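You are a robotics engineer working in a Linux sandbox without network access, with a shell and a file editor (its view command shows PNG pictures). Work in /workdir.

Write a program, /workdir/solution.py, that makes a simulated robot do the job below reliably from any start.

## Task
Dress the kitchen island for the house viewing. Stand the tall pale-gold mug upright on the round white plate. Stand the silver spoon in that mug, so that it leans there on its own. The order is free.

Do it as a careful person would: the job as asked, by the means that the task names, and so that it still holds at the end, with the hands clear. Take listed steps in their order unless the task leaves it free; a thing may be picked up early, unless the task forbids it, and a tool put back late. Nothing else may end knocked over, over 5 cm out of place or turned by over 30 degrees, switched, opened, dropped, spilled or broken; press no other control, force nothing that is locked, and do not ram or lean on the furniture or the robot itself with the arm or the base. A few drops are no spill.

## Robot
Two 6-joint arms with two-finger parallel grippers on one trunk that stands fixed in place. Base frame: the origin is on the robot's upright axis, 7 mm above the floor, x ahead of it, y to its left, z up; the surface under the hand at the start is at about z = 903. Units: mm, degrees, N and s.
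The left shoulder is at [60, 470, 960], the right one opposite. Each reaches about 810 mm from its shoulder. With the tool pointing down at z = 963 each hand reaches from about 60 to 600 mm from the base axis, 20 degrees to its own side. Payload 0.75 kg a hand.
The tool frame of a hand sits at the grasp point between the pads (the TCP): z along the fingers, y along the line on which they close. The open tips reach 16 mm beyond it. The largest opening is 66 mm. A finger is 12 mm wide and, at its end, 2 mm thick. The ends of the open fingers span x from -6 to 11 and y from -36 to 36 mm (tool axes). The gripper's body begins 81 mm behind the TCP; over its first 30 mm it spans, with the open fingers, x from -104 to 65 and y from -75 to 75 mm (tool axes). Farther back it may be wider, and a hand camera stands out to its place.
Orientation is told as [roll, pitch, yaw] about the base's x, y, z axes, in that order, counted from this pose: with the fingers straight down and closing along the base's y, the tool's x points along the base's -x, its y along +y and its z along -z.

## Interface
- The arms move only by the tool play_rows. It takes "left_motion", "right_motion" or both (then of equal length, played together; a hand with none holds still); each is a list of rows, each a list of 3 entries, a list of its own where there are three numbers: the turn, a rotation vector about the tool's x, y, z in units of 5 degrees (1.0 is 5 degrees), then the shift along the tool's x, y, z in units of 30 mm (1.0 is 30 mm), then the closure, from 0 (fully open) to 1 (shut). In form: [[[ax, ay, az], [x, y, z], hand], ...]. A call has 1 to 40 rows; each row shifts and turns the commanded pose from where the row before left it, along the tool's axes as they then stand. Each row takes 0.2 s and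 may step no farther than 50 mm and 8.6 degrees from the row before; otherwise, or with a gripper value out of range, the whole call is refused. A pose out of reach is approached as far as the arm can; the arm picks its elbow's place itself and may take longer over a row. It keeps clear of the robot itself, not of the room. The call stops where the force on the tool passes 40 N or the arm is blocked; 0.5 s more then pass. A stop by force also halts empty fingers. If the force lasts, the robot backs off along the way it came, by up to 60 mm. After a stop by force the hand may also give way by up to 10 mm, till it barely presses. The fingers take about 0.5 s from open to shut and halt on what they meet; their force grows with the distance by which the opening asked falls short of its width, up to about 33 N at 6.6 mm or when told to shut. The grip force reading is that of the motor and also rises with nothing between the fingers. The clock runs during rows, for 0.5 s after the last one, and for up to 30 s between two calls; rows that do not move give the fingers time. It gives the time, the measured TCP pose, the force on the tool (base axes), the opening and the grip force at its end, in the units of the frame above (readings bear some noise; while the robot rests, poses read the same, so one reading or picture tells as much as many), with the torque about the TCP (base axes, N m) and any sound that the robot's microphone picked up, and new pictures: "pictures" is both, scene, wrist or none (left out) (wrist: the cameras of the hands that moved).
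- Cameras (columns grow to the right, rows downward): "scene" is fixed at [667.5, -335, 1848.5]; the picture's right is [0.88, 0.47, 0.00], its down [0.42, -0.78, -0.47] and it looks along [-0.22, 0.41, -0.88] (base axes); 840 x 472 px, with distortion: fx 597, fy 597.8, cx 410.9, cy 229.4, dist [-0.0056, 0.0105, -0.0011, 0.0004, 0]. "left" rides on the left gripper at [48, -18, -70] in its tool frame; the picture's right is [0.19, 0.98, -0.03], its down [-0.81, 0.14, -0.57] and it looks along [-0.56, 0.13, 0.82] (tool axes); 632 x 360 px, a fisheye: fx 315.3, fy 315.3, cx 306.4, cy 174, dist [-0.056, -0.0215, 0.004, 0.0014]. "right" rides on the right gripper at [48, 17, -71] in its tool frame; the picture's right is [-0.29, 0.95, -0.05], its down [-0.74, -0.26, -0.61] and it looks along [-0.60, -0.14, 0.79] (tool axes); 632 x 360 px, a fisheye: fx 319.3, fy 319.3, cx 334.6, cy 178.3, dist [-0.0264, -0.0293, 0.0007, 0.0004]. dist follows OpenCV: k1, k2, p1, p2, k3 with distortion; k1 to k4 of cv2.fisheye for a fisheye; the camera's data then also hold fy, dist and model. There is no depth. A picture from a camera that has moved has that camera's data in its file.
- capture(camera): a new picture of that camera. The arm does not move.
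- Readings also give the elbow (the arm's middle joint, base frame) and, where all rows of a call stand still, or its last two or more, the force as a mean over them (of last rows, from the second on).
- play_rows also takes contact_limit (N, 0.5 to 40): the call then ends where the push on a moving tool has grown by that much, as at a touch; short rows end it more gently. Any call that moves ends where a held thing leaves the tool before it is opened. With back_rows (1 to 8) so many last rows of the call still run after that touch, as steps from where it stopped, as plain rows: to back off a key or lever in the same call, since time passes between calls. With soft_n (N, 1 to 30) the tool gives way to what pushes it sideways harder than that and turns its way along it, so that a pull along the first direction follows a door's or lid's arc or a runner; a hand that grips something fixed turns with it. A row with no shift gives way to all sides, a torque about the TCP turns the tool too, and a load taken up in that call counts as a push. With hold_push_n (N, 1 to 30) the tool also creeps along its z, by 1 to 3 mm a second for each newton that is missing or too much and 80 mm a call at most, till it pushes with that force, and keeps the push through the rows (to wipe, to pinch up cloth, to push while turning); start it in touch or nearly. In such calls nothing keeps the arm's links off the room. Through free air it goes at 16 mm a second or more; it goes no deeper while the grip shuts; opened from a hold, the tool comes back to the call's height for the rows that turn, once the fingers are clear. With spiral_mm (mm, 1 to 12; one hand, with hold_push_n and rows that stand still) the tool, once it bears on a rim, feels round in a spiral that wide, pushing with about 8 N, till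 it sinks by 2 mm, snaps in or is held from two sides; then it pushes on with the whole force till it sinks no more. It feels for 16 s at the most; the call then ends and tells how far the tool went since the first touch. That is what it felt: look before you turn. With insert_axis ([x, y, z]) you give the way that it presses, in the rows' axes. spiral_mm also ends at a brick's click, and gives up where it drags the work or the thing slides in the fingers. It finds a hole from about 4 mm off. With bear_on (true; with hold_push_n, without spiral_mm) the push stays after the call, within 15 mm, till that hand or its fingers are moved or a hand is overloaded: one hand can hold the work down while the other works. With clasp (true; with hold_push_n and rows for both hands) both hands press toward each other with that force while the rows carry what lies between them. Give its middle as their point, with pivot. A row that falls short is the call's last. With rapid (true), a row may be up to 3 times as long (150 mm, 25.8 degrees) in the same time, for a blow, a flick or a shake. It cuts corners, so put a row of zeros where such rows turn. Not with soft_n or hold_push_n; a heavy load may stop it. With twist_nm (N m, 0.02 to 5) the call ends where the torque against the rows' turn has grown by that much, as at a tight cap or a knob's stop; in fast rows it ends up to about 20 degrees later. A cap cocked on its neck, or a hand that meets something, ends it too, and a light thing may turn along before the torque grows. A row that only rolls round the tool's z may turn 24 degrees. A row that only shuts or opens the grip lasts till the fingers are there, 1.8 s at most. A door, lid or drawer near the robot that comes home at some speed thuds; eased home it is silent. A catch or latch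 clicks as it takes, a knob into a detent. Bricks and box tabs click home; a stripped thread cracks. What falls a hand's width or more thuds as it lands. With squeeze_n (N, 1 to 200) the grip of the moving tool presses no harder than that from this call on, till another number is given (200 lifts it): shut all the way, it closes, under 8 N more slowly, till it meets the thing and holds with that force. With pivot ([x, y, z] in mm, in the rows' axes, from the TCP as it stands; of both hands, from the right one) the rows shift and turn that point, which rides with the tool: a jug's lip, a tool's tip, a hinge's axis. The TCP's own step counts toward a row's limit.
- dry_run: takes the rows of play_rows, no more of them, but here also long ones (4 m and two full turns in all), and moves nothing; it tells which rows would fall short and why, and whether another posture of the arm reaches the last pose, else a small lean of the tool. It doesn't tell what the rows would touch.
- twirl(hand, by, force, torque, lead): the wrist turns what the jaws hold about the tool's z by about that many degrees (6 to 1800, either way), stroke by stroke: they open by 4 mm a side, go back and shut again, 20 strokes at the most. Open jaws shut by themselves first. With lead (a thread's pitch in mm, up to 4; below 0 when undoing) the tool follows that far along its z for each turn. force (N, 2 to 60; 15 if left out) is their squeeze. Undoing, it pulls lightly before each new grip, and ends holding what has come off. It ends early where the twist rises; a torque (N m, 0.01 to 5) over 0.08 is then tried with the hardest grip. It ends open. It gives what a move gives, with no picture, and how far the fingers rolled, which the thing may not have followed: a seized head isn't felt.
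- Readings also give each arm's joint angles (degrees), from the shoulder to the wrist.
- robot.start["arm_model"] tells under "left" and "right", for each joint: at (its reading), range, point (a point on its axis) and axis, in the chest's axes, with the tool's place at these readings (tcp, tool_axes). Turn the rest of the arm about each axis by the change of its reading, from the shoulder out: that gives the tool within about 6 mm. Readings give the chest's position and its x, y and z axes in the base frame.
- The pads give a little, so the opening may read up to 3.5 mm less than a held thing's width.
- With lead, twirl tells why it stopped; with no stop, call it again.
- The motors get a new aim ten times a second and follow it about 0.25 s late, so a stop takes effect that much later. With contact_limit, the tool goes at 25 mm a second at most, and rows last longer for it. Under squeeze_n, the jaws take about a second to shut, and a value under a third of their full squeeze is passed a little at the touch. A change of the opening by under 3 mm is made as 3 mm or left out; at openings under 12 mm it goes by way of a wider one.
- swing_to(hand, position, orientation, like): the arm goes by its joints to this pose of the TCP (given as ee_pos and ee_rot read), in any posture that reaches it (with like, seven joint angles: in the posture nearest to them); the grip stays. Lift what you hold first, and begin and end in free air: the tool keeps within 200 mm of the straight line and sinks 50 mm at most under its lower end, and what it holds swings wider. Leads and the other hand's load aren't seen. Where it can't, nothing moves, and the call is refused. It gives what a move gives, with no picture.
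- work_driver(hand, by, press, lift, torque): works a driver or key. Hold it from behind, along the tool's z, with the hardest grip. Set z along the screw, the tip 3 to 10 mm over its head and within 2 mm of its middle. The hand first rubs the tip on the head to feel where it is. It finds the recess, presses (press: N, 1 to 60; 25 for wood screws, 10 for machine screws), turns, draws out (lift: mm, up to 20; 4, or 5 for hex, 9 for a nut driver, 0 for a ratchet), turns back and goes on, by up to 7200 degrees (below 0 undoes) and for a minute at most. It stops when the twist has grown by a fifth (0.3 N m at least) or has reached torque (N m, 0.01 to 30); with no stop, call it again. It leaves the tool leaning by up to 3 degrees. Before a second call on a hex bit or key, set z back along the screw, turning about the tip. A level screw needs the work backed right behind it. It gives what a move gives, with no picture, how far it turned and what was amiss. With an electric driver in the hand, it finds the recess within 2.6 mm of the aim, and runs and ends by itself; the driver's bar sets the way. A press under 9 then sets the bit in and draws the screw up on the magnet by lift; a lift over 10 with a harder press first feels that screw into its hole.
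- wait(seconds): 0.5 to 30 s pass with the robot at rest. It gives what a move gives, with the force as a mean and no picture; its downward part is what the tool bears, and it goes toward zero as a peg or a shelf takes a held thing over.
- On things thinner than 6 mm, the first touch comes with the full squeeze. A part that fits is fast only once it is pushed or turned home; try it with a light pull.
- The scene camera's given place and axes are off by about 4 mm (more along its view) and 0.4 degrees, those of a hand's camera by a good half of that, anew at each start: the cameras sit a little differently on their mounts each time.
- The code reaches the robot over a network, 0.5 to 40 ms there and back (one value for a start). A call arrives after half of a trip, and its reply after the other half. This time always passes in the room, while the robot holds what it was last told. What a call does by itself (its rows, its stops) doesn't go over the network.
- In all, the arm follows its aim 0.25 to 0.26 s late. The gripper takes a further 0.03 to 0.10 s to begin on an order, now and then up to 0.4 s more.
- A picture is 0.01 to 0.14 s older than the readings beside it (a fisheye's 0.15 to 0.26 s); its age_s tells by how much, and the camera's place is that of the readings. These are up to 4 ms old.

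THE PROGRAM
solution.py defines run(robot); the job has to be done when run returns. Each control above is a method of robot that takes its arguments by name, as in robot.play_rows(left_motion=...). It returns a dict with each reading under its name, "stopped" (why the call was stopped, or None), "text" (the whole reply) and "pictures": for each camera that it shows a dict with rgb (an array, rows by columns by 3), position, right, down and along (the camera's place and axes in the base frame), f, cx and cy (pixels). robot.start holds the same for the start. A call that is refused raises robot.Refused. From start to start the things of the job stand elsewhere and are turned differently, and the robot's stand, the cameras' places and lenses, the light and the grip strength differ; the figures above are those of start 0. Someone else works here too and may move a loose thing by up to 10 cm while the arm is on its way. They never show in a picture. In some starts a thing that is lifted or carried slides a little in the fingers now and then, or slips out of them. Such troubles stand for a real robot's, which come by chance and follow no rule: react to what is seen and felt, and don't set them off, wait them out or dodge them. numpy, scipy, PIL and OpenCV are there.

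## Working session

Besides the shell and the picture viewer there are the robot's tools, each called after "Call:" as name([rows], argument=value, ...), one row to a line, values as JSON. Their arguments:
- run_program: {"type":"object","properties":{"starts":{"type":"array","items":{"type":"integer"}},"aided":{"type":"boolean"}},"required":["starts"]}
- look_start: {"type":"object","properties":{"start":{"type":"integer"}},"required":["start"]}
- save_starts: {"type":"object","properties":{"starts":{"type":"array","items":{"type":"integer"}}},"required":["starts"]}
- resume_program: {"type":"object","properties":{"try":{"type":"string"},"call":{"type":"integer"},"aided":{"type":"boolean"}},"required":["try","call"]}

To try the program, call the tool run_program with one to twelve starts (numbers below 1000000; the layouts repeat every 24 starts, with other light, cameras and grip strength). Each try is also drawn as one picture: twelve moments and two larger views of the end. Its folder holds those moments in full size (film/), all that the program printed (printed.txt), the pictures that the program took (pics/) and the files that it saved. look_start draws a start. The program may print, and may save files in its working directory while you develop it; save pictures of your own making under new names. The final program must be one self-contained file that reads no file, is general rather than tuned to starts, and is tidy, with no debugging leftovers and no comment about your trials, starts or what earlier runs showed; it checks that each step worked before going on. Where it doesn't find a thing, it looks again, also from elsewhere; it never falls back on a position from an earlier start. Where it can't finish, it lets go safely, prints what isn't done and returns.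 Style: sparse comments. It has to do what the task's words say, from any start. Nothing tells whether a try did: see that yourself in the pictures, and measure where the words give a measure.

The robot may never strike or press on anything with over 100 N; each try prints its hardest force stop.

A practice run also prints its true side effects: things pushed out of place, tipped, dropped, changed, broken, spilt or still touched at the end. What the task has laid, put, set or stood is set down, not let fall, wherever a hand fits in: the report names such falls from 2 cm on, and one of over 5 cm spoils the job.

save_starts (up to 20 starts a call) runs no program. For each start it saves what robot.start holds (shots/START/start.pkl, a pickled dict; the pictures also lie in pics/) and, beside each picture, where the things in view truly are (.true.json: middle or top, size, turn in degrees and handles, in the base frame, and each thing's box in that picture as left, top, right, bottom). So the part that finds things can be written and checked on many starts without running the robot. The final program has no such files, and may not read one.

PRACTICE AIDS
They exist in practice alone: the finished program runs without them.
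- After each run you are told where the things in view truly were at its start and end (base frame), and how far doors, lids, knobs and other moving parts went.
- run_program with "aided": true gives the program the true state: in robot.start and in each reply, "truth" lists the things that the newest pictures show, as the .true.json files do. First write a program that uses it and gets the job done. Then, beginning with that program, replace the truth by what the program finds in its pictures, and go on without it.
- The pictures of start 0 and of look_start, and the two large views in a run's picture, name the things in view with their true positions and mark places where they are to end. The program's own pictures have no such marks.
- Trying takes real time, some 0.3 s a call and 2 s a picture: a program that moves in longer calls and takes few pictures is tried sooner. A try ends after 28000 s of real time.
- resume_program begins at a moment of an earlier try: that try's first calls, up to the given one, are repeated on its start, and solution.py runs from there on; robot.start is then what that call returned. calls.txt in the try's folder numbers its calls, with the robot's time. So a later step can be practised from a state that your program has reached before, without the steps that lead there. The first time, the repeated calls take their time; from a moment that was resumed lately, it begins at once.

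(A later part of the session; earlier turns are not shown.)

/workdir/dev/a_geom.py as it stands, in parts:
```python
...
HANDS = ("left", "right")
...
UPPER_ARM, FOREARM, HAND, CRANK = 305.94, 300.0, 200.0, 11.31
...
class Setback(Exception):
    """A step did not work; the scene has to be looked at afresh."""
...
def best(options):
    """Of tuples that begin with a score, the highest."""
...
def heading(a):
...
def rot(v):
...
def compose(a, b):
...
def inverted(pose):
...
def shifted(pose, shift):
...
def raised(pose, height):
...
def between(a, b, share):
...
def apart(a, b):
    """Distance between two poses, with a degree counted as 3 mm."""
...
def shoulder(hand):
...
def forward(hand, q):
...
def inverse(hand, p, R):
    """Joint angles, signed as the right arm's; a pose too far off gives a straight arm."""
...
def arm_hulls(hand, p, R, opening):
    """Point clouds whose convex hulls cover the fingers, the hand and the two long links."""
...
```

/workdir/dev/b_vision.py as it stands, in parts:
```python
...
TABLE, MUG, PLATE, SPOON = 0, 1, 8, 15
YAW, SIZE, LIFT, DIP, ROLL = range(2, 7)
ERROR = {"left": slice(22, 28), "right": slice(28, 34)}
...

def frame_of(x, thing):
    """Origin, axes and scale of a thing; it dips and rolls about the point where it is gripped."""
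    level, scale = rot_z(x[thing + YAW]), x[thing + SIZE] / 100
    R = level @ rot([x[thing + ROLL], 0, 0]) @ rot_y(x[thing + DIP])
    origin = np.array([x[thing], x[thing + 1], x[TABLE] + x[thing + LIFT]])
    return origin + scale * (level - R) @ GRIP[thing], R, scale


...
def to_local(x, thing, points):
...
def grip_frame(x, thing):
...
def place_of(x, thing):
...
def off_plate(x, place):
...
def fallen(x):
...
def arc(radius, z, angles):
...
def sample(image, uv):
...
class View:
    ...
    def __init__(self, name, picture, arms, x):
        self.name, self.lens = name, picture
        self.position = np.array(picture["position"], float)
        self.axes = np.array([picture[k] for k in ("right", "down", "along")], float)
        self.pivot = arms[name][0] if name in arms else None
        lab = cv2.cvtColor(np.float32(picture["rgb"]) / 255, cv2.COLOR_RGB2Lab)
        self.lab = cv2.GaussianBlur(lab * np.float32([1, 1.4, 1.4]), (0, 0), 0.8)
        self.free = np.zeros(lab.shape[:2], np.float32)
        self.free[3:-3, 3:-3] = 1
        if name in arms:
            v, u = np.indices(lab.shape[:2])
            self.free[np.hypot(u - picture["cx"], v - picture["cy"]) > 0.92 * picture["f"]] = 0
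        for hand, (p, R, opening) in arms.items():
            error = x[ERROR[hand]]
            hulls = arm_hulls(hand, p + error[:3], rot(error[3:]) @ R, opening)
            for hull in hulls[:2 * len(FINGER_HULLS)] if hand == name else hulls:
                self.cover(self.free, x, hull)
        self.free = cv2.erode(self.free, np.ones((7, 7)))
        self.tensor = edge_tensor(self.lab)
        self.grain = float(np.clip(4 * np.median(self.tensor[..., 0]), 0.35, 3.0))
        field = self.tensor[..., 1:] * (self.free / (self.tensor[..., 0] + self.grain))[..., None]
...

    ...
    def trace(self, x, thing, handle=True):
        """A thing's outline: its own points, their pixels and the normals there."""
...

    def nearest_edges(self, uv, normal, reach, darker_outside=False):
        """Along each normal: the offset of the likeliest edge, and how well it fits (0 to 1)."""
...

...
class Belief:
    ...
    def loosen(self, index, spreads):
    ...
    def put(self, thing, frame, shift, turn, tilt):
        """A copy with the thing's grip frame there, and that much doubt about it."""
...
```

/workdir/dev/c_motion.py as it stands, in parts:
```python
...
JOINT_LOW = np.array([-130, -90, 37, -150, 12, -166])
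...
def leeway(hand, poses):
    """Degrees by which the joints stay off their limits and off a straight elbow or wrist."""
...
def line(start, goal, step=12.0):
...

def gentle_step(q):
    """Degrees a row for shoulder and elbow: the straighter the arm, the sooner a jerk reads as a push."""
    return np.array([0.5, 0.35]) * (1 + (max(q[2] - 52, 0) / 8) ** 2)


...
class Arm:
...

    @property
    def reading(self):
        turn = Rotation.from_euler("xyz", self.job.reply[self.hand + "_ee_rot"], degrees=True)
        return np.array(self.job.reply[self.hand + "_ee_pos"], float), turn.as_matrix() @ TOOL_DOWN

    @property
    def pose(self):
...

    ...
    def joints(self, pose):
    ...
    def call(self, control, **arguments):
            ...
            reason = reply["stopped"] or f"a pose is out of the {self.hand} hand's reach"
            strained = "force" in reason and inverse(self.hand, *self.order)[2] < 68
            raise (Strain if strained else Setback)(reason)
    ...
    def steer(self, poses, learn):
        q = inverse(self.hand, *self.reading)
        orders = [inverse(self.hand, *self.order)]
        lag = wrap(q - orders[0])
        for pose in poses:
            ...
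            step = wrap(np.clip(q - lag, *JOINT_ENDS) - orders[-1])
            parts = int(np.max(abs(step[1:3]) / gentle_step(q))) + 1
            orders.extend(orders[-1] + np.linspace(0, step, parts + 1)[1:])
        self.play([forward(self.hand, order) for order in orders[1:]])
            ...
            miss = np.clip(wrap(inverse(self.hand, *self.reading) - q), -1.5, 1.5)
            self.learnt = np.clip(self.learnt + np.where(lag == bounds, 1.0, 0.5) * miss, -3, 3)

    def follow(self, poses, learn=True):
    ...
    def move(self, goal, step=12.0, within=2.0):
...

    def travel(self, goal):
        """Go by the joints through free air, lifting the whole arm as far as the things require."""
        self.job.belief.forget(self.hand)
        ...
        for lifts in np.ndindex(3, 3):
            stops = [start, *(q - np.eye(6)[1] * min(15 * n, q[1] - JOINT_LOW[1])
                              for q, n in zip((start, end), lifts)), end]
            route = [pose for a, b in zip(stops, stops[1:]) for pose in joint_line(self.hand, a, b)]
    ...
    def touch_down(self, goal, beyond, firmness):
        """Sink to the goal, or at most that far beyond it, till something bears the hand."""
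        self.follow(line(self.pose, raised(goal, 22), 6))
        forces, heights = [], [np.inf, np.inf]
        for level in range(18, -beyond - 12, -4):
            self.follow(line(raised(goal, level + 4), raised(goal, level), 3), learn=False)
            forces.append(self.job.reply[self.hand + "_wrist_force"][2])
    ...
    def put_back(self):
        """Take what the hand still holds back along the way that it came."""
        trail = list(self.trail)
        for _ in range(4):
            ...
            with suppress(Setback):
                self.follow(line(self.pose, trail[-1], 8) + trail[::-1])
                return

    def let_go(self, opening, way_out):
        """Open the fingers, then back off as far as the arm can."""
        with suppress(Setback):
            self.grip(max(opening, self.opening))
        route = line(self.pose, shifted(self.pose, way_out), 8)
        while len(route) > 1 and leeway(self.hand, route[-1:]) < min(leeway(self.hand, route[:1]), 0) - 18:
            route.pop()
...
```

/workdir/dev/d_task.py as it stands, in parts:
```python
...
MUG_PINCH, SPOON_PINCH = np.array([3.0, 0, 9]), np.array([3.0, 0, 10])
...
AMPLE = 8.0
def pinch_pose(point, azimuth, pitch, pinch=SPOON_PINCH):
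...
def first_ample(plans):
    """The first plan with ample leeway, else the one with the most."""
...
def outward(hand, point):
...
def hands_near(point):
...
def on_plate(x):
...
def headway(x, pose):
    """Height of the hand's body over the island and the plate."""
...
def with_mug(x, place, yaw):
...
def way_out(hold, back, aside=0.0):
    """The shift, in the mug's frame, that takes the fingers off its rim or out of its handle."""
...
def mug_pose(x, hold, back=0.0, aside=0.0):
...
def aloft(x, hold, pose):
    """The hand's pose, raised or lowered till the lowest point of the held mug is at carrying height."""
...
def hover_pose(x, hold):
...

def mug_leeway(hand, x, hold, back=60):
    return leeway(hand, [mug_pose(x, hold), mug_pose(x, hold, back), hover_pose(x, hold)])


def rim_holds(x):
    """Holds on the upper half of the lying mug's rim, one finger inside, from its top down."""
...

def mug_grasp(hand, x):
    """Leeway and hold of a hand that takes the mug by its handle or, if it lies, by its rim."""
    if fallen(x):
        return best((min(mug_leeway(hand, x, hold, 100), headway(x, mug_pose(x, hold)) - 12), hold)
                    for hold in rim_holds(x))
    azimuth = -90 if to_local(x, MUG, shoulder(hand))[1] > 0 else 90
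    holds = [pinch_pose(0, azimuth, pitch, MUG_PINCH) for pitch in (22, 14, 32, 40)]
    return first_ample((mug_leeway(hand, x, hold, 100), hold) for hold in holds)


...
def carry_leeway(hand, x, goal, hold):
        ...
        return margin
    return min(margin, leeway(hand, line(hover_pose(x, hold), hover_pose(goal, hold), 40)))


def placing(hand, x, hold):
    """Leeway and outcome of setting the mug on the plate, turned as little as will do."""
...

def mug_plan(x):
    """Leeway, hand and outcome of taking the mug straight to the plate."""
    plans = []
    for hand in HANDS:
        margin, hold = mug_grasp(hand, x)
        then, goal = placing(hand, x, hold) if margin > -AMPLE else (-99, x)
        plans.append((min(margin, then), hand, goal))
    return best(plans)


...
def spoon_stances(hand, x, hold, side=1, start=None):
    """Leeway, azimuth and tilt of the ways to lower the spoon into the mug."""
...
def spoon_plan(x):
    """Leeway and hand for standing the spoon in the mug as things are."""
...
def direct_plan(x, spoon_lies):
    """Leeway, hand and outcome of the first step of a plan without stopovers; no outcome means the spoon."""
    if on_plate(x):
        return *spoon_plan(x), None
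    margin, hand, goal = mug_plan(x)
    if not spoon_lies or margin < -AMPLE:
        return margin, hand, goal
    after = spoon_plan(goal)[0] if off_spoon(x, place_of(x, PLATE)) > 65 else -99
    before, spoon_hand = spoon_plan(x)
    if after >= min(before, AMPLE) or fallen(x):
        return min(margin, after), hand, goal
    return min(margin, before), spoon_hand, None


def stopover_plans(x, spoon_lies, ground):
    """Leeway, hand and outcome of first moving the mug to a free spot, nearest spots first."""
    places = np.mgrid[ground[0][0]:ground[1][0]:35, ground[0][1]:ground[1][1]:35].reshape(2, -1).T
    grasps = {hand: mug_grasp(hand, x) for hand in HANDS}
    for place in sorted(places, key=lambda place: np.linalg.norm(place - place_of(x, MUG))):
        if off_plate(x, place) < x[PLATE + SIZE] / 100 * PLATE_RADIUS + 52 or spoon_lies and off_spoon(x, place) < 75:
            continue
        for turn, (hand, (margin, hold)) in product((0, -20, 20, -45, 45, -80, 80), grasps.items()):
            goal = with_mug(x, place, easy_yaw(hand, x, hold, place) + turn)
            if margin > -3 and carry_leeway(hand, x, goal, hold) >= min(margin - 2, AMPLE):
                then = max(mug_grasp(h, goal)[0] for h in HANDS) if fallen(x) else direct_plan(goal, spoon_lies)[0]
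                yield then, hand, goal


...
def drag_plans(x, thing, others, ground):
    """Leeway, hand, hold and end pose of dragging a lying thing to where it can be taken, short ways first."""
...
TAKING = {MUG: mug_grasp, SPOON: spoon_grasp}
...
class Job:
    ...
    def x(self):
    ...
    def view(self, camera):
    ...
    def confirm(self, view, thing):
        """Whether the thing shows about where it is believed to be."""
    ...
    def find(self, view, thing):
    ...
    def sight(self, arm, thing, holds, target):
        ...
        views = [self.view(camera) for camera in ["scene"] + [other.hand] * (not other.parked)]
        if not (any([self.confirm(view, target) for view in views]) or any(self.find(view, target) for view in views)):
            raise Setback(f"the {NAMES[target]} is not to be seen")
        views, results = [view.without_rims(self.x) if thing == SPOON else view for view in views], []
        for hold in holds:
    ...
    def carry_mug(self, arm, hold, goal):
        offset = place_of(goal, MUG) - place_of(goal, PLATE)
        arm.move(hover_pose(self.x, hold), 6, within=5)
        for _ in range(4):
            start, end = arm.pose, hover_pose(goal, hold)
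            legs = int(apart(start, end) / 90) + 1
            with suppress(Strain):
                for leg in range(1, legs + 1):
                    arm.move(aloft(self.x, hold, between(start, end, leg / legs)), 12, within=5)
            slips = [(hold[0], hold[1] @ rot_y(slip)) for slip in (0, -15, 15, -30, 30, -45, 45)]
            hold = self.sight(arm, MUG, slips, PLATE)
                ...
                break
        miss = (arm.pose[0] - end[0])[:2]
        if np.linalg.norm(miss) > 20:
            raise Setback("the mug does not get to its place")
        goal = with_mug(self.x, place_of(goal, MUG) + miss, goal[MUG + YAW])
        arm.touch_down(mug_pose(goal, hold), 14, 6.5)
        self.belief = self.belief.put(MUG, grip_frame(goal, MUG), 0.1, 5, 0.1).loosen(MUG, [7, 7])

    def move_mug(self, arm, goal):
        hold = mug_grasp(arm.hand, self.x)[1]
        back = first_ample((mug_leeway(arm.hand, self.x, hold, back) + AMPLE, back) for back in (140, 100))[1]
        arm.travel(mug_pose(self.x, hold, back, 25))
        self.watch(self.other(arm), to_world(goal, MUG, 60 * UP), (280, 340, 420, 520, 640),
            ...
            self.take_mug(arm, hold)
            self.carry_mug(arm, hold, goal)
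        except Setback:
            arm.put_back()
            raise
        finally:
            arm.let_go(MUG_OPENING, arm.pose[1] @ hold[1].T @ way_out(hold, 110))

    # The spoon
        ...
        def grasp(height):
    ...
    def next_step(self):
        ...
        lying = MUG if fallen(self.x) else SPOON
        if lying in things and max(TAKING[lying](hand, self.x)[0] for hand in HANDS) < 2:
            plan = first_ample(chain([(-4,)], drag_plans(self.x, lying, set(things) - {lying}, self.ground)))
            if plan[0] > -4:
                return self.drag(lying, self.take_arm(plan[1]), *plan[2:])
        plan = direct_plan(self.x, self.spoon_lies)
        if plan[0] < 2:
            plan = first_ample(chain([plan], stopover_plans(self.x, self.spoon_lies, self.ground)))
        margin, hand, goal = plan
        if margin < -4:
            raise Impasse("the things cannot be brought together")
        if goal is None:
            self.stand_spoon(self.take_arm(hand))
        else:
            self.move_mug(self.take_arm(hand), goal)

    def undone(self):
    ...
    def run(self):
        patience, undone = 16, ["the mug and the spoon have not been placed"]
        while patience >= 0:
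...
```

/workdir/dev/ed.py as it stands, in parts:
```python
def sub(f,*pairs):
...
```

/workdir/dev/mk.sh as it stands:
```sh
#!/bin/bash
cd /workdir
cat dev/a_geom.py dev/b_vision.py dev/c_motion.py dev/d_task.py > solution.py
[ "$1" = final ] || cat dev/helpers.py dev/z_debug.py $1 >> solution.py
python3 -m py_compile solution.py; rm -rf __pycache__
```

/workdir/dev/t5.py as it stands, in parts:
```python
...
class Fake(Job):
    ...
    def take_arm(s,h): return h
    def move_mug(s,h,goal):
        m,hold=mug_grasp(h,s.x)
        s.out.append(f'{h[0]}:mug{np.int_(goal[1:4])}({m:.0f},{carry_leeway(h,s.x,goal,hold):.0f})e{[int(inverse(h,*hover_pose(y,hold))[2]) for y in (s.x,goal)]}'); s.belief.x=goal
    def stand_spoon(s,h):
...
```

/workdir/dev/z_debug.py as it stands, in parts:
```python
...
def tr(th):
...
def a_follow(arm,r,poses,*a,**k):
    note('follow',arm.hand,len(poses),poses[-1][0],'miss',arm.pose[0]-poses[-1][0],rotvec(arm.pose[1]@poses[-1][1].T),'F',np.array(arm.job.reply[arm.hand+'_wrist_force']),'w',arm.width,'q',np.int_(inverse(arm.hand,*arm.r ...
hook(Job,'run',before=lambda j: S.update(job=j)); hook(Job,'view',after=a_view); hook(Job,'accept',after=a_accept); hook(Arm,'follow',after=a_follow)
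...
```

```bash
cd /workdir && mkdir -p old/v25 && cp dev/[abcd]_*.py old/v25/ && cat dev/ed.py && python3 - <<'E'
import sys; sys.path.insert(0,'dev'); from ed import sub
sub('c',
('''    @property
    def pose(self):
        (p, R), error = self.reading, self.job.x[ERROR[self.hand]]
        return p + error[:3], rot(error[3:]) @ R
''','''    @property
    def pose(self):
        return corrected(self.job.x, self.hand, *self.reading)
'''),
('''            parts = int(np.max(abs(step[1:3]) / gentle_step(q))) + 1
''','''            parts = int(np.max(abs(step) / gentle_step(q))) + 1
'''),
('''    """Degrees a row for shoulder and elbow: the straighter the arm, the sooner a jerk reads as a push."""
    return np.array([0.5, 0.35]) * (1 + (max(q[2] - 52, 0) / 8) ** 2)
''','''    """Degrees a row for each joint: the straighter the arm, the sooner a jerk reads as a push."""
    haste = 1 + (max(q[2] - 56, 0) / 9) ** 2
    return np.array([8, 0.5 * haste, 0.35 * haste, 12, 12, 12])
'''),
('''        q = inverse(self.hand, *self.reading)
        orders = [inverse(self.hand, *self.order)]
''','''        q, distance = inverse(self.hand, *self.reading), apart(self.pose, poses[-1])
        orders = [inverse(self.hand, *self.order)]
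'''),
('''np.where(lag == bounds, 1.0, 0.5) * miss''','''np.where(lag == bounds, 1.0, min(distance / 60, 0.5)) * miss'''),
('''            stops = [start, *(q - np.eye(6)[1] * min(15 * n, q[1] - JOINT_LOW[1])
''','''            stops = [start, *(q - np.eye(6)[1] * np.clip(q[1] + q[2] / 2 - 7, 0, 15 * n)
'''),
('''        """Take what the hand still holds back along the way that it came."""
''','''        """Take what the hand still holds back along the way that it came, else set it down."""
'''),
('''                self.follow(line(self.pose, trail[-1], 8) + trail[::-1])
                return

    def let_go(self, opening, way_out):
''','''                self.follow(line(self.pose, trail[-1], 8) + trail[::-1])
                return
        with suppress(Setback):
            self.touch_down(raised(self.pose, -22), 40, 6.5)

    def let_go(self, opening, way_out, dip=0.0):
'''),
('''        route = line(self.pose, shifted(self.pose, way_out), 8)
''','''        route = line(raised(self.pose, -dip), shifted(self.pose, way_out), 8)
'''),
('''    def travel(self, goal):
''','''    def arc(self, goal):
        """Stations on the way that the joints take to the goal."""
        return [corrected(self.job.x, self.hand, *pose)
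                for pose in stations(self.hand, self.joints(self.pose), self.joints(goal))]

    def travel(self, goal):
'''),
('''def gentle_step(q):
''','''def stations(hand, a, b):
    count = int(np.max(abs(b - a) / [9, 12, 20, 30, 20, 30])) + 1
    return [forward(hand, q) for q in np.linspace(a, b, count + 1)[1:]]


def gentle_step(q):
'''),
('''inverse(self.hand, *self.order)[2] < 68''','''inverse(self.hand, *self.order)[2] < 75'''),
)
sub('b',
('''            error = x[ERROR[hand]]
            hulls = arm_hulls(hand, p + error[:3], rot(error[3:]) @ R, opening)
''','''            hulls = arm_hulls(hand, *corrected(x, hand, p, R), opening)
'''),
('''def frame_of(x, thing):
''','''def corrected(x, hand, p, R):
    """Where a hand is believed to be when its pose reads so."""
    error = x[ERROR[hand]]
    return p + error[:3], rot(error[3:]) @ R


def frame_of(x, thing):
'''),
('''    def nearest_edges(self''','''    def hides(self, x, thing):
        """Whether the robot covers most of the place where a thing is believed to be."""
        uv = self.trace(x, thing)[1]
        return len(uv) < 15 or sample(self.free, uv).mean() < 0.45

    def nearest_edges(self'''))
sub('d',
('''def mug_leeway(hand, x, hold, back=60):
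    return leeway(hand, [mug_pose(x, hold), mug_pose(x, hold, back), hover_pose(x, hold)])
''','''def mug_leeway(hand, x, hold, back=60):
    """As leeway, for taking the mug or leaving it; under its weight the elbow needs more bend."""
    hover = hover_pose(x, hold)
    return min(leeway(hand, [mug_pose(x, hold), mug_pose(x, hold, back), hover]), (inverse(hand, *hover)[2] - 41) / 3)
'''),
('''def mug_grasp(hand, x):
    """Leeway and hold of a hand that takes the mug by its handle or, if it lies, by its rim."""
    if fallen(x):
        return best((min(mug_leeway(hand, x, hold, 100), headway(x, mug_pose(x, hold)) - 12), hold)
                    for hold in rim_holds(x))
    azimuth = -90 if to_local(x, MUG, shoulder(hand))[1] > 0 else 90
    holds = [pinch_pose(0, azimuth, pitch, MUG_PINCH) for pitch in (22, 14, 32, 40)]
    return first_ample((mug_leeway(hand, x, hold, 100), hold) for hold in holds)
''','''def mug_grasps(hand, x):
    """Leeway and hold of the ways to take the mug by its handle or, if it lies, by its rim."""
    if fallen(x):
        grasps = [(min(mug_leeway(hand, x, hold, 100), headway(x, mug_pose(x, hold)) - 12), hold)
                  for hold in rim_holds(x)]
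        return sorted(grasps, key=lambda grasp: -min(grasp[0], 2 * AMPLE))[:3]
    azimuth = -90 if to_local(x, MUG, shoulder(hand))[1] > 0 else 90
    holds = [pinch_pose(0, azimuth, pitch, MUG_PINCH) for pitch in (22, 13, 32, 40)]
    return [(mug_leeway(hand, x, hold, 100), hold) for hold in holds]


def mug_grasp(hand, x):
    return best(mug_grasps(hand, x))
'''),
('''    return min(margin, leeway(hand, line(hover_pose(x, hold), hover_pose(goal, hold), 40)))
''','''    route = [aloft(x, hold, pose) for pose in stations(hand, *(inverse(hand, *hover_pose(y, hold)) for y in (x, goal)))]
    if fallen(x):
        return min(margin, leeway(hand, route), *(headway(x, pose) - 12 for pose in route))
    tilt = np.degrees(np.arccos(min(1, *(R[2] @ hold[1][2] for _, R in route))))
    return min(margin, leeway(hand, route), 28 - tilt)
'''),
('''def mug_plan(x):
    """Leeway, hand and outcome of taking the mug straight to the plate."""
    plans = []
    for hand in HANDS:
        margin, hold = mug_grasp(hand, x)
        then, goal = placing(hand, x, hold) if margin > -AMPLE else (-99, x)
        plans.append((min(margin, then), hand, goal))
    return best(plans)
''','''def mug_plan(x):
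    """Leeway, hand, hold and outcome of taking the mug straight to the plate."""
    def plan(hand, margin, hold):
        then, goal = placing(hand, x, hold) if margin > -AMPLE else (-99, x)
        return min(margin, then), hand, hold, goal

    return first_ample(plan(hand, *grasp) for hand in hands_near(place_of(x, PLATE)) for grasp in mug_grasps(hand, x))
'''),
('''    """Leeway, hand and outcome of the first step of a plan without stopovers; no outcome means the spoon."""
    if on_plate(x):
        return *spoon_plan(x), None
    margin, hand, goal = mug_plan(x)
    if not spoon_lies or margin < -AMPLE:
        return margin, hand, goal
''','''    """The first step of a plan without stopovers, with the leeway of the whole."""
    if on_plate(x):
        return spoon_plan(x)
    margin, hand, hold, goal = mug_plan(x)
    if not spoon_lies or margin < -AMPLE:
        return margin, hand, hold, goal
'''),
('''        return min(margin, after), hand, goal
    return min(margin, before), spoon_hand, None
''','''        return min(margin, after), hand, hold, goal
    return min(margin, before), spoon_hand
'''),
('''    """Leeway, hand and outcome of first moving''','''    """Leeway, hand, hold and outcome of first moving'''),
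('''    grasps = {hand: mug_grasp(hand, x) for hand in HANDS}
''','''    grasps = [(hand, *grasp) for hand in HANDS for grasp in mug_grasps(hand, x)]
    needed = max(min(max(grasp[1] for grasp in grasps) - 1, AMPLE), -3)
    grasps = [(hand, hold) for hand, margin, hold in grasps if margin > needed][:3]
'''),
('''        for turn, (hand, (margin, hold)) in product((0, -20, 20, -45, 45, -80, 80), grasps.items()):
''','''        for turn, (hand, hold) in product((0, -20, 20, -45, 45, -80, 80), grasps):
'''),
('''            if margin > -3 and carry_leeway(hand, x, goal, hold) >= min(margin - 2, AMPLE):
''','''            if carry_leeway(hand, x, goal, hold) > needed - 1:
'''),
('''                yield then, hand, goal
''','''                yield then, hand, hold, goal
'''),
('''        if not (any([self.confirm(view, target) for view in views]) or any(self.find(view, target) for view in views)):
            raise''','''        if not (any([self.confirm(view, target) for view in views]) or any(self.find(view, target) for view in views)
                or all(view.hides(self.x, target) for view in views)):
            raise'''),
('''        arm.move(hover_pose(self.x, hold), 6, within=5)
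        for _ in range(4):
            start, end = arm.pose, hover_pose(goal, hold)
            legs = int(apart(start, end) / 90) + 1
            with suppress(Strain):
                for leg in range(1, legs + 1):
                    arm.move(aloft(self.x, hold, between(start, end, leg / legs)), 12, within=5)
''','''        arm.move(raised(hover_pose(self.x, hold), 6), 6, within=9)
        for _ in range(4):
            with suppress(Strain):
                for pose in arm.arc(hover_pose(goal, hold)):
                    arm.move(aloft(self.x, hold, pose), 12, within=6)
'''),
('''        miss = (arm.pose[0] - end[0])[:2]
        if np.linalg.norm(miss) > 20:
            raise Setback("the mug does not get to its place")
        goal = with_mug(self.x, place_of(goal, MUG) + miss, goal[MUG + YAW])
        arm.touch_down(mug_pose(goal, hold), 14, 6.5)
        self.belief = self.belief.put(MUG, grip_frame(goal, MUG), 0.1, 5, 0.1).loosen(MUG, [7, 7])

    def move_mug(self, arm, goal):
        hold = mug_grasp(arm.hand, self.x)[1]
        back = first_ample((mug_leeway(arm.hand, self.x, hold, back) + AMPLE, back) for back in (140, 100))[1]
''','''        if np.linalg.norm(place_of(self.x, MUG) - place_of(goal, MUG)) > 25:
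            raise Setback("the mug does not get to its place")

    def set_mug_down(self, arm, hold):
        for _ in range(4):
            held = self.belief.put(MUG, compose(arm.pose, inverted(hold)), 1, 1, 1).x
            place = place_of(held, MUG) + heading(outward(arm.hand, arm.pose[0]))[:2]
            goal = with_mug(held, place, held[MUG + YAW])
            self.belief = self.belief.put(MUG, grip_frame(goal, MUG), 0.1, 5, 0.1).loosen(MUG, [7, 7])
            with suppress(Strain):
                return arm.touch_down(mug_pose(goal, hold), 14, 6.5)
        raise Setback("the mug cannot be set down")

    def move_mug(self, arm, hold, goal):
        back = 140 if leeway(arm.hand, [mug_pose(self.x, hold, 140, 25)]) > 0 else 100
'''),
('''            self.carry_mug(arm, hold, goal)
''','''            self.carry_mug(arm, hold, goal)
            self.set_mug_down(arm, compose(inverted(grip_frame(self.x, MUG)), arm.pose))
'''),
('''way_out(hold, 110))
''','''way_out(hold, 110), dip=5)
'''),
('''        if lying in things and max(TAKING[lying](hand, self.x)[0] for hand in HANDS) < 2:
            plan = first_ample(chain([(-4,)], drag_plans(self.x, lying, set(things) - {lying}, self.ground)))
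            if plan[0] > -4:
''','''        margin = max(TAKING[lying](hand, self.x)[0] for hand in HANDS) if lying in things else AMPLE
        if margin < (5 if lying == MUG else 2):
            stay = (margin if margin > 2 else -4,)
            plan = first_ample(chain([stay], drag_plans(self.x, lying, set(things) - {lying}, self.ground)))
            if plan is not stay:
'''),
('''        if plan[0] < 2:
''','''        if plan[0] < 3:
'''),
('''        margin, hand, goal = plan
''','''        margin, hand, *mug_move = plan
'''),
('''        if goal is None:
            self.stand_spoon(self.take_arm(hand))
        else:
            self.move_mug(self.take_arm(hand), goal)
''','''        if mug_move:
            self.move_mug(self.take_arm(hand), *mug_move)
        else:
            self.stand_spoon(self.take_arm(hand))
'''),
('patience, undone = 16,','patience, undone = 26,'),
)
sub('c',('''        self.follow(line(self.pose, raised(goal, 22), 6))
        forces, heights = [], [np.inf, np.inf]
        for level in range(18, -beyond - 12, -4):
''','''        top = int(np.clip(self.pose[0][2] - goal[0][2], 6, 22))
        self.follow(line(self.pose, raised(goal, top), 6))
        forces, heights = [], [np.inf, np.inf]
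        for level in range(top - 4, -beyond - 12, -4):
'''))
sub('z',("*((tr(MUG),tr(SPOON)) if arm.opening<45","'L',np.round(arm.learnt[:,1:3].T.ravel(),2)*10//1,*((tr(MUG),tr(SPOON)) if arm.opening<45"))
s=open('dev/t5.py').read()
s=s.replace('''def move_mug(s,h,goal):
        m,hold=mug_grasp(h,s.x)''','''def move_mug(s,h,hold,goal):
        m=mug_leeway(h,s.x,hold,100)''').replace("{h[0]}:mug{np","{h[0]}{np.degrees(np.arcsin(-hold[1][2,2])):.0f}:mug{np").replace("[int(inverse(h,*hover_pose(y,hold))[2]) for","[np.int_(inverse(h,*hover_pose(y,hold))[2:4]).tolist() for")
open('dev/t5.py','w').write(s)
E
cat dev/vt.py | head; dev/mk.sh; time OMP_NUM_THREADS=1 python3 dev/t5.py 2>&1 | cut -c1-260 | sed -E 's/ +/ /g; s/\[ /[/g; s/\], \[/>/g; s/\[\[/[/g; s/\]\]/]/g'
```

```text
def sub(f,*pairs):
    f='/workdir/dev/'+{'a':'a_geom.py','b':'b_vision.py','c':'c_motion.py','d':'d_task.py','z':'z_debug.py'}.get(f,f); s=open(f).read()
    for a,b in pairs:
        assert s.count(a)==1,(f,a,s.count(a))
        s=s.replace(a,b)
    open(f,'w').write(s)
import sys,pickle,json,time
sys.path.insert(0,'/workdir/dev')
exec(open('/workdir/dev/a_geom.py').read()+open('/workdir/dev/b_vision.py').read()+open('/workdir/dev/c_motion.py').read()+open('/workdir/dev/d_task.py').read())
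exec(open('/workdir/dev/helpers.py').read())
from tools import tile
0 l22:mug[469 189 91](10,15)e[125, 97>123, 88] r:spoon[16 0 112][10 15 29]e[65, 54] l13:mug[697 98 83](12,9)e[127, 106>66, 89] 8.0
1 r:spoon[18 0 112][5 15 29]e[70, 42] l13:mug[678 77 84](14,9)e[120, 108>67, 90] 0.6
2 l22:mug[480 12 110](9,9)e[66, 70>69, 69] r13:mug[709 -213 102](9,8)e[66, -85>67, -92] r:spoon[18 0 112][12 14 10]e[71, 59] 4.6
3 l22:mug[543 -58 73](20,8)e[109, 82>65, 65] r:spoon[29 0 112][8 -15 10]e[95, 77] 0.0
4 l22:mug[462 181 97](13,18)e[123, 88>119, 82] r:spoon[9 0 118][9 -15 29]e[49, 54] l13:mug[699 104 81](15,8)e[123, 96>65, 87] 12.1
5 l13:mug[492 70 130](18,7)e[108, 111>62, 74] r22:mug[690 -100 146](6,6)e[60, -54>60, 59] r:spoon[21 0 112][12 -15 19]e[77, 57] 29.4
6 l22:mug[465 203 91](11,14)e[124, 95>125, 89] r:spoon[16 0 112][8 14 29]e[66, 49] l22:mug[651 78 91](12,8)e[125, 89>66, 68] 2.2
7 r:spoon[19 0 112][8 -15 29]e[73, 51] l22:mug[660 70 77](16,8)e[117, 86>65, 55] 0.2
8 l22:mug[486 0 111](20,7)e[100, 80>62, 68] r22:mug[674 -76 143](8,7)e[65, -69>61, 54] r:spoon[26 0 112][12 -15 19]e[87, 58] 27.8
9 l22:mug[464 87 135](17,8)e[113, 86>65, 64] r22:mug[663 -58 151](7,7)e[62, -53>60, 59] r:spoon[23 0 112][11 -15 19]e[81, 56] 33.8
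10 l22:mug[458 90 130](20,10)e[100, 86>72, 64] r22:mug[684 -83 146](6,6)e[59, -57>58, 57] r:spoon[22 0 112][11 -15 19]e[78, 55] 26.4
11 l22:mug[449 72 129](17,10)e[104, 89>70, 64] r22:mug[687 -128 145](8,9)e[66, -64>67, 65] r:spoon[23 0 112][10 -15 10]e[82, 53] 22.3
12 l22:mug[598 -5 72](17,8)e[111, 88>66, 61] r:spoon[23 0 112][8 -15 10]e[81, 55] 0.0
13 l22:mug[690 448 79](15,8)e[117, -88>82, -71] l:spoon[10 0 96][11 -30 10]e[54, 78] 0.0
14 l13:mug[636 -32 73](15,4)e[118, 105>53, 76] r:spoon[25 0 112][13 -15 19]e[85, 59] 0.1
15 l13:mug[618 3 78](19,9)e[104, 111>67, 87] r:spoon[15 0 112][9 -15 19]e[64, 55] 0.1
16 l13:mug[618 -4 76](16,9)e[111, 114>66, 86] r:spoon[23 0 112][11 -15 19]e[80, 56] 0.1
17 l22:mug[443 127 139](17,10)e[90, 76>75, 61] r13:mug[704 -116 139](7,8)e[62, -82>66, 87] r:spoon[19 0 112][10 -15 19]e[72, 53] 22.3
18 l22:mug[470 70 131](16,7)e[89, 79>62, 65] r22:mug[678 -226 139](9,8)e[66, -62>84, 78] r:spoon[27 0 112][11 -15 10]e[89, 73] 5.7
19 l22:mug[455 92 133](19,10)e[109, 84>71, 63] r13:mug[657 -130 109](9,9)e[67, -89>69, -90] r:spoon[26 0 112][12 -15 10]e[88, 59] 5.8
20 l22:mug[425 101 136](19,10)e[96, 77>73, 62] r22:mug[672 -92 144](8,8)e[63, -56>64, 56] r:spoon[24 0 112][12 -15 19]e[84, 60] 25.4
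21 l22:mug[480 10 112](18,9)e[95, 78>67, 68] r13:mug[662 -141 104](10,9)e[69, -88>66, -90] r:spoon[26 0 112][10 -15 10]e[88, 64] 3.5
22 l22:mug[535 78 94](14,17)e[118, 92>91, 78] r:spoon[10 0 118][10 15 19]e[51, 54] 0.1
23 l22:mug[578 -5 88](21,8)e[103, 82>65, 69] r:spoon[8 0 118][8 -15 10]e[46, 53] 0.0
real	3m51.003s
user	3m50.879s
sys	0m0.061s
```

```bash
cd /workdir && python3 - <<'E'
import sys; sys.path.insert(0,'dev'); from ed import sub
sub('d',
('''        then, goal = placing(hand, x, hold) if margin > -AMPLE else (-99, x)
''','''        hopeful = margin > -4 and off_plate(x, shoulder(hand)[:2]) < UPPER_ARM + FOREARM + HAND - 10
        then, goal = placing(hand, x, hold) if hopeful else (-99, x)
'''),
("yield then, hand, hold, goal","yield then + 2, hand, hold, goal"),
("for short in (0, 8)","for short in (2, 10)"),
("if plan[0] < 3:\n            plan = first_ample(chain([plan], ","if plan[0] < 3:\n            plan = first_ample(chain([(plan[0] + 3, *plan[1:])], "),
("        if margin < -4:\n","        if margin < -1:\n"),
)
E
cat > dev/p5.sh <<'E'
cd /workdir; OMP_NUM_THREADS=1 python3 dev/t5.py "$@" 2>&1 | cut -c1-330 | sed -E 's/ +/ /g; s/\[ /[/g; s/\], \[/>/g; s/\[\[/[/g; s/\]\]/]/g'
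E
chmod +x dev/p5.sh; dev/p5.sh | sed -E 's/ .:spoon.*\] / /'
```

```text
0 l22:mug[504 189 91](10,17)e[125, 97>117, 89] 6.1
1 0.6
2 l22:mug[515 12 110](9,7)e[66, 70>63, 69] r13:mug[707 -213 102](7,9)e[60, -83>68, -93] 0.3
3 l22:mug[541 -56 73](20,9)e[109, 82>66, 65] 0.0
4 l22:mug[497 181 97](13,19)e[123, 88>114, 83] 7.8
5 l13:mug[492 70 130](18,7)e[108, 111>62, 74] r22:mug[688 -101 146](6,7)e[60, -54>60, 59] 1.2
6 l22:mug[465 203 91](11,14)e[124, 95>125, 89] 2.1
7 0.2
8 l22:mug[451 105 136](20,10)e[100, 80>71, 62] r22:mug[672 -77 144](7,7)e[60, -53>62, 56] 1.0
9 l22:mug[464 87 135](17,8)e[113, 86>65, 64] r22:mug[661 -59 151](7,7)e[62, -53>61, 60] 1.3
10 l22:mug[458 90 130](20,10)e[100, 86>72, 64] r22:mug[682 -84 146](6,6)e[59, -57>59, 57] 1.4
11 l22:mug[484 72 129](17,8)e[104, 89>65, 65] r13:mug[678 -132 105](9,7)e[67, -91>60, -84] 1.1
12 l22:mug[596 -3 72](17,9)e[111, 88>67, 62] 0.0
13 l22:mug[688 448 79](15,8)e[117, -88>83, -71] 0.0
14 l13:mug[635 -31 73](15,4)e[118, 105>54, 77] 0.1
15 l22:mug[610 9 70](16,8)e[99, 84>65, 53] 0.1
16 l13:mug[616 -2 76](16,9)e[111, 114>67, 86] 0.1
17 l22:mug[478 22 114](17,9)e[90, 76>68, 68] r22:mug[695 -120 138](6,6)e[59, -64>62, 49] 0.7
18 l22:mug[505 0 106](16,8)e[89, 79>65, 69] r13:mug[676 -226 98](7,12)e[62, -84>77, -100] 0.4
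19 l22:mug[490 92 133](19,8)e[109, 84>65, 65] r13:mug[655 -130 109](7,9)e[61, -83>69, -91] 0.4
20 l22:mug[460 101 136](19,9)e[96, 77>68, 63] r13:mug[677 -89 144](8,7)e[66, -86>69, 90] 0.8
21 l22:mug[445 45 112](18,14)e[95, 78>82, 69] r13:mug[660 -141 104](7,9)e[61, -83>67, -90] 0.4
22 l22:mug[533 79 94](14,17)e[118, 92>92, 78] 0.1
23 l22:mug[576 -3 88](21,9)e[103, 82>66, 70] 0.0
```

```bash
cd /workdir && python3 - <<'E'
import sys; sys.path.insert(0,'dev'); from ed import sub
sub('d',
('''        return min(margin, first_ample(spoon_stances(hand, x, pinch_pose(0, 180, pitch)))[0]), hand
''','''        steep = (stance for stance in spoon_stances(hand, x, pinch_pose(0, 180, pitch)) if stance[2] < 20)
        return min(margin, first_ample(steep)[0]), hand
'''))
E
dev/mk.sh; dev/p5.sh | grep -E "^(0|1|4|6|7|14) "
```

```text
0 l22:mug[469 154 91](10,18)e[125, 97>118, 85] r:spoon[16 0 112][8 -15 19]e[65, 49] l13:mug[695 99 91](14,8)e[122, 102>65, 86] 15.7
1 l22:mug[474 147 92](16,19)e[116, 90>115, 85] r:spoon[18 0 112][10 -15 19]e[70, 53] l13:mug[676 78 84](16,9)e[119, 100>68, 91] 3.2
4 l22:mug[462 146 97](13,20)e[123, 88>113, 80] r:spoon[9 0 118][9 15 24]e[48, 58] l13:mug[697 105 89](18,8)e[117, 93>65, 85] 17.6
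6 l22:mug[465 168 91](11,17)e[124, 95>119, 86] r:spoon[16 0 112][11 -15 24]e[66, 55] l22:mug[649 79 91](15,9)e[119, 86>67, 68] 5.3
7 l22:mug[490 147 93](16,20)e[117, 86>112, 83] r:spoon[19 0 112][11 -15 24]e[73, 56] l22:mug[658 71 85](18,8)e[112, 83>65, 63] 0.5
14 l13:mug[635 -31 73](15,4)e[118, 105>54, 77] r:spoon[25 0 112][13 -15 19]e[85, 59] 0.1
```

Call:
run_program(starts=[107,112,113,114,115,116,109,105], aided=true)

```text
start 107: the program ran to its end; ended at 609 s after 188 calls; force stops 0; side effects: none; picture: runs/046_start107/film.png
truly, at the start (base frame, mm): latte mug middle [555.0, 162.0, 978.0], turned 84.0 degrees; side plate top [687.0, -128.0, 912.0], turned -88.0 degrees; spoon middle [513.0, -222.0, 914.0], turned 84.0 degrees; middle island unit drawer middle [542.0, -29.0, 783.0], slid to 0.0 (shut 0.0, open 475.0)
truly, at the end (base frame, mm): latte mug middle [673.0, -120.0, 985.0], turned 114.0 degrees; side plate top [687.0, -128.0, 912.0], turned -88.0 degrees; spoon middle [669.0, -155.0, 1009.0], turned 7.0 degrees; gold mug top [680.0, -135.0, 919.0], turned 114.0 degrees
truly, parts that move: middle island unit drawer slides from 0 (shut) to 475 (open) mm: 0 at the start, 0 to 0 on the way, 0 at the end; far island unit drawer slides from 0 (shut) to 475 (open) mm: 0 at the start, 0 to 0 on the way, 0 at the end
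50 Setback: the mug is not where it was
384 Setback: stopped in row 21 (right hand): the held thing left the tool
608 Done.
t 608.5 calls 188 views 45

start 112: the program ran to its end; ended at 462 s after 142 calls; force stops 0; side effects: none; picture: runs/046_start112/film.png
truly, at the start (base frame, mm): latte mug middle [551.0, 182.0, 996.0], turned 84.0 degrees; side plate top [618.0, -4.0, 925.0], turned -8.0 degrees; spoon middle [508.0, -203.0, 928.0], turned 84.0 degrees; side plate middle [618.0, -4.0, 929.0], turned -8.0 degrees; middle island unit drawer middle [537.0, -11.0, 796.0], slid to 0.0 (shut 0.0, open 475.0)
truly, at the end (base frame, mm): latte mug middle [605.0, 14.0, 1002.0], turned 87.0 degrees; side plate top [618.0, -4.0, 925.0], turned -8.0 degrees; spoon middle [619.0, -12.0, 1026.0], turned 122.0 degrees; gold mug top [604.0, -4.0, 932.0], turned 87.0 degrees
truly, parts that move: middle island unit drawer slides from 0 (shut) to 475 (open) mm: 0 at the start, 0 to 0 on the way, 0 at the end
160 Setback: the spoon is not where it was
239 Setback: stopped in row 24 (right hand): the held thing left the tool
462 Done.
t 461.7 calls 142 views 36

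start 113: the program ran to its end; ended at 689 s after 188 calls; force stops 0; side effects: none; picture: runs/046_start113/film.png
truly, at the start (base frame, mm): latte mug middle [512.0, 78.0, 992.0], turned 94.0 degrees; side plate top [704.0, -116.0, 922.0], turned 80.0 degrees; spoon middle [536.0, -309.0, 925.0], turned 94.0 degrees; gold mug top [513.0, 60.0, 924.0], turned 94.0 degrees; side plate middle [704.0, -116.0, 926.0], turned 80.0 degrees
truly, at the end (base frame, mm): latte mug middle [682.0, -110.0, 998.0], turned 147.0 degrees; side plate top [704.0, -116.0, 922.0], turned 80.0 degrees; spoon middle [673.0, -124.0, 1021.0], turned 27.0 degrees; gold mug top [696.0, -120.0, 929.0], turned 147.0 degrees
truly, parts that move: middle island unit drawer slides from 0 (shut) to 475 (open) mm: 0 at the start, 0 to 0 on the way, 0 at the end; near island unit drawer slides from 0 (shut) to 475 (open) mm: 0 at the start, 0 to 0 on the way, 0 at the end; far island unit drawer slides from 0 (shut) to 475 (open) mm: 0 at the start, 0 to 0 on the way, 0 at the end
185 Setback: the mug is not where it was
437 Setback: the spoon is not where it was
689 Done.
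t 689.1 calls 188 views 42

start 114: the program ran to its end; ended at 395 s after 142 calls; force stops 0; side effects: none; picture: runs/046_start114/film.png
truly, at the start (base frame, mm): latte mug middle [528.0, 57.0, 975.0], turned 86.0 degrees; side plate top [678.0, -226.0, 911.0], turned -61.0 degrees; spoon middle [502.0, -328.0, 913.0], turned 86.0 degrees; side plate middle [678.0, -226.0, 915.0], turned -61.0 degrees
truly, at the end (base frame, mm): latte mug middle [674.0, -210.0, 981.0], turned 102.0 degrees; side plate top [678.0, -226.0, 911.0], turned -61.0 degrees; spoon middle [692.0, -221.0, 1002.0], turned -160.0 degrees; gold mug top [677.0, -226.0, 918.0], turned 102.0 degrees
truly, parts that move: middle island unit drawer slides from 0 (shut) to 475 (open) mm: 0 at the start, 0 to 0 on the way, 0 at the end; far island unit drawer slides from 0 (shut) to 475 (open) mm: 0 at the start, 0 to 0 on the way, 0 at the end
395 Done.
t 394.6 calls 142 views 36

start 115: the program ran to its end; ended at 469 s after 144 calls; force stops 0; side effects: none; picture: runs/046_start115/film.png
truly, at the start (base frame, mm): latte mug middle [501.0, 146.0, 988.0], turned 88.0 degrees; side plate top [657.0, -130.0, 917.0], turned -21.0 degrees; spoon middle [488.0, -241.0, 920.0], turned 88.0 degrees; gold mug top [501.0, 129.0, 918.0], turned 88.0 degrees
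truly, at the end (base frame, mm): latte mug middle [650.0, -119.0, 994.0], turned 110.0 degrees; side plate top [657.0, -130.0, 917.0], turned -21.0 degrees; spoon middle [678.0, -129.0, 1019.0], turned -173.0 degrees; gold mug top [656.0, -135.0, 924.0], turned 110.0 degrees
truly, parts that move: middle island unit drawer slides from 0 (shut) to 475 (open) mm: 0 at the start, 0 to 0 on the way, 0 at the end; far island unit drawer slides from 0 (shut) to 475 (open) mm: 0 at the start, 0 to 0 on the way, 0 at the end
50 Setback: the mug is not where it was
469 Done.
t 468.8 calls 144 views 35

start 116: the program ran to its end; ended at 440 s after 127 calls; force stops 9, the hardest at 40 N; side effects: none; picture: runs/046_start116/film.png
truly, at the start (base frame, mm): latte mug middle [495.0, 87.0, 993.0], turned 91.0 degrees; side plate top [679.0, -88.0, 924.0], turned -14.0 degrees; spoon middle [502.0, -300.0, 927.0], turned 91.0 degrees; gold mug top [496.0, 70.0, 925.0], turned 91.0 degrees; side plate middle [679.0, -88.0, 928.0], turned -14.0 degrees
truly, at the end (base frame, mm): latte mug middle [658.0, -76.0, 1000.0], turned 124.0 degrees; side plate top [679.0, -88.0, 924.0], turned -14.0 degrees; spoon middle [688.0, -96.0, 1024.0], turned 152.0 degrees; gold mug top [668.0, -90.0, 931.0], turned 124.0 degrees
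truly, parts that move: middle island unit drawer slides from 0 (shut) to 475 (open) mm: 0 at the start, 0 to 0 on the way, 0 at the end; far island unit drawer slides from 0 (shut) to 475 (open) mm: 0 at the start, 0 to 0 on the way, 0 at the end
53 Setback: the mug is not where it was
440 Done.
t 440.4 calls 127 views 32

start 109: the program ran to its end; ended at 372 s after 105 calls; force stops 0; side effects: none; picture: runs/046_start109/film.png
truly, at the start (base frame, mm): latte mug middle [482.0, 663.0, 990.0], turned 95.0 degrees; side plate top [690.0, 448.0, 919.0], turned -34.0 degrees; spoon middle [518.0, 277.0, 921.0], turned 95.0 degrees; side plate middle [690.0, 448.0, 923.0], turned -34.0 degrees
truly, at the end (base frame, mm): latte mug middle [677.0, 430.0, 996.0], turned -113.0 degrees; side plate top [690.0, 448.0, 919.0], turned -34.0 degrees; spoon middle [701.0, 446.0, 1019.0], turned 159.0 degrees; gold mug top [684.0, 446.0, 926.0], turned -113.0 degrees
truly, parts that move: far island unit drawer slides from 0 (shut) to 475 (open) mm: 0 at the start, 0 to 0 on the way, 0 at the end
37 Setback: the mug is not where it was
372 Done.
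t 371.6 calls 105 views 22

start 105: the program ran to its end; ended at 536 s after 154 calls; force stops 0; side effects: none; picture: runs/046_start105/film.png
truly, at the start (base frame, mm): latte mug middle [502.0, 176.0, 987.0], turned 90.0 degrees; side plate top [670.0, -54.0, 916.0], turned -157.0 degrees; spoon middle [499.0, -212.0, 918.0], turned 90.0 degrees; gold mug top [502.0, 158.0, 916.0], turned 90.0 degrees
truly, at the end (base frame, mm): latte mug middle [652.0, -54.0, 994.0], turned 146.0 degrees; side plate top [670.0, -54.0, 916.0], turned -157.0 degrees; spoon middle [689.0, -58.0, 1019.0], turned -168.0 degrees; gold mug top [667.0, -63.0, 923.0], turned 146.0 degrees
truly, parts that move: middle island unit drawer slides from 0 (shut) to 475 (open) mm: 0 at the start, 0 to 0 on the way, 0 at the end
49 Setback: the mug is not where it was
536 Done.
t 536.5 calls 154 views 33
```

```bash
cd /workdir && dev/sm.sh '046*'; python3 dev/t20.py '046*' | cut -c1-200; grep -n STOPPED runs/046_start116/log.txt | cut -c1-80
```

```text
046_start105: | Ml t0 <the mug moved> | Ml t0 w10.1 h-0 t0 | Mr t0 w10.4 h-2 t0 | Sr h1 w9.6 t0 <Done.> 
046_start107: | Ml t0 <the mug moved> | Ml t0 w9.4 h-1 t0 | Mr t0 w9.4 h-7 t0 | Sr h4 w9.4 STOP r held thing left the tool t0 <r held > | Sr h4 w9.0 t3 <Done.> 
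046_start109: | Ml t85 <the mug moved> | Ml t85 w5.5 h4 t0 | Sl h1 w9.2 t0 <Done.> 
046_start112: | Ml t0 w10.3 h-1 t0 | Sr t0 <the spoon moved> | Sr h3 w9.5 STOP r held thing left the tool t0 <r held > | Sr h5 w9.7 t4 <Done.> 
046_start113: | Ml t0 w9.7 h1 t0 | Mr t0 <the mug moved> | Mr t0 w10.1 h-3 t0 | Sr t0 <the spoon moved> | Sr h2 w9.0 t2 <Done.> 
046_start114: | Ml t0 w9.0 h0 t0 | Mr t0 w9.0 h-4 t0 | Sr h-4 w7.4 t0 <Done.> 
046_start115: | Ml t0 <the mug moved> | Ml t0 w10.0 h-0 t0 | Mr t0 w10.0 h-0 t0 | Sr h10 w10.0 t0 <Done.> 
046_start116: | Ml t1 <the mug moved> | Mr t0 w9.8 9xSTOP40 h2 t0 | Sr h0 w9.0 t2 <Done.> 
046_start105 l106 lift-8 out67:-5 d0 | r69 lift-20 out65:-4 d0
046_start107 l112 lift-5 out68:-2 d0 | r57 lift-8 out72:+7 d0
046_start109 l96 lift-8 out60:+3 d0
046_start112 l111 lift-13 out76:-9 d0
046_start113 l90 lift-13 out67:-5 d0 | r58 lift-9 out67:+7 d0
046_start114 l95 lift-9 out68:-6 d0 | r69 lift-11 out85:-4 d0
046_start115 l117 lift-8 out73:-6 d0 | r56 lift-6 out70:+8 d0
046_start116 r53 lift-7 out67:+13 d0
73:[ 159.1 #46] STOPPED stopped in row 4 (right hand): the force on the tool pas
74:[ 160.3 #47] STOPPED stopped in row 12 (right hand): the force on the tool pa
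75:[ 163.1 #48] STOPPED stopped in row 16 (right hand): the force on the tool pa
83:[ 166.7 #51] STOPPED stopped in row 9 (right hand): the force on the tool pas
84:[ 170.7 #52] STOPPED stopped in row 12 (right hand): the force on the tool pa
85:[ 173.4 #53] STOPPED stopped in row 10 (right hand): the force on the tool pa
93:[ 175.8 #56] STOPPED stopped in row 8 (right hand): the force on the tool pas
94:[ 179.4 #57] STOPPED stopped in row 10 (right hand): the force on the tool pa
95:[ 181.8 #58] STOPPED stopped in row 12 (right hand): the force on the tool pa
```

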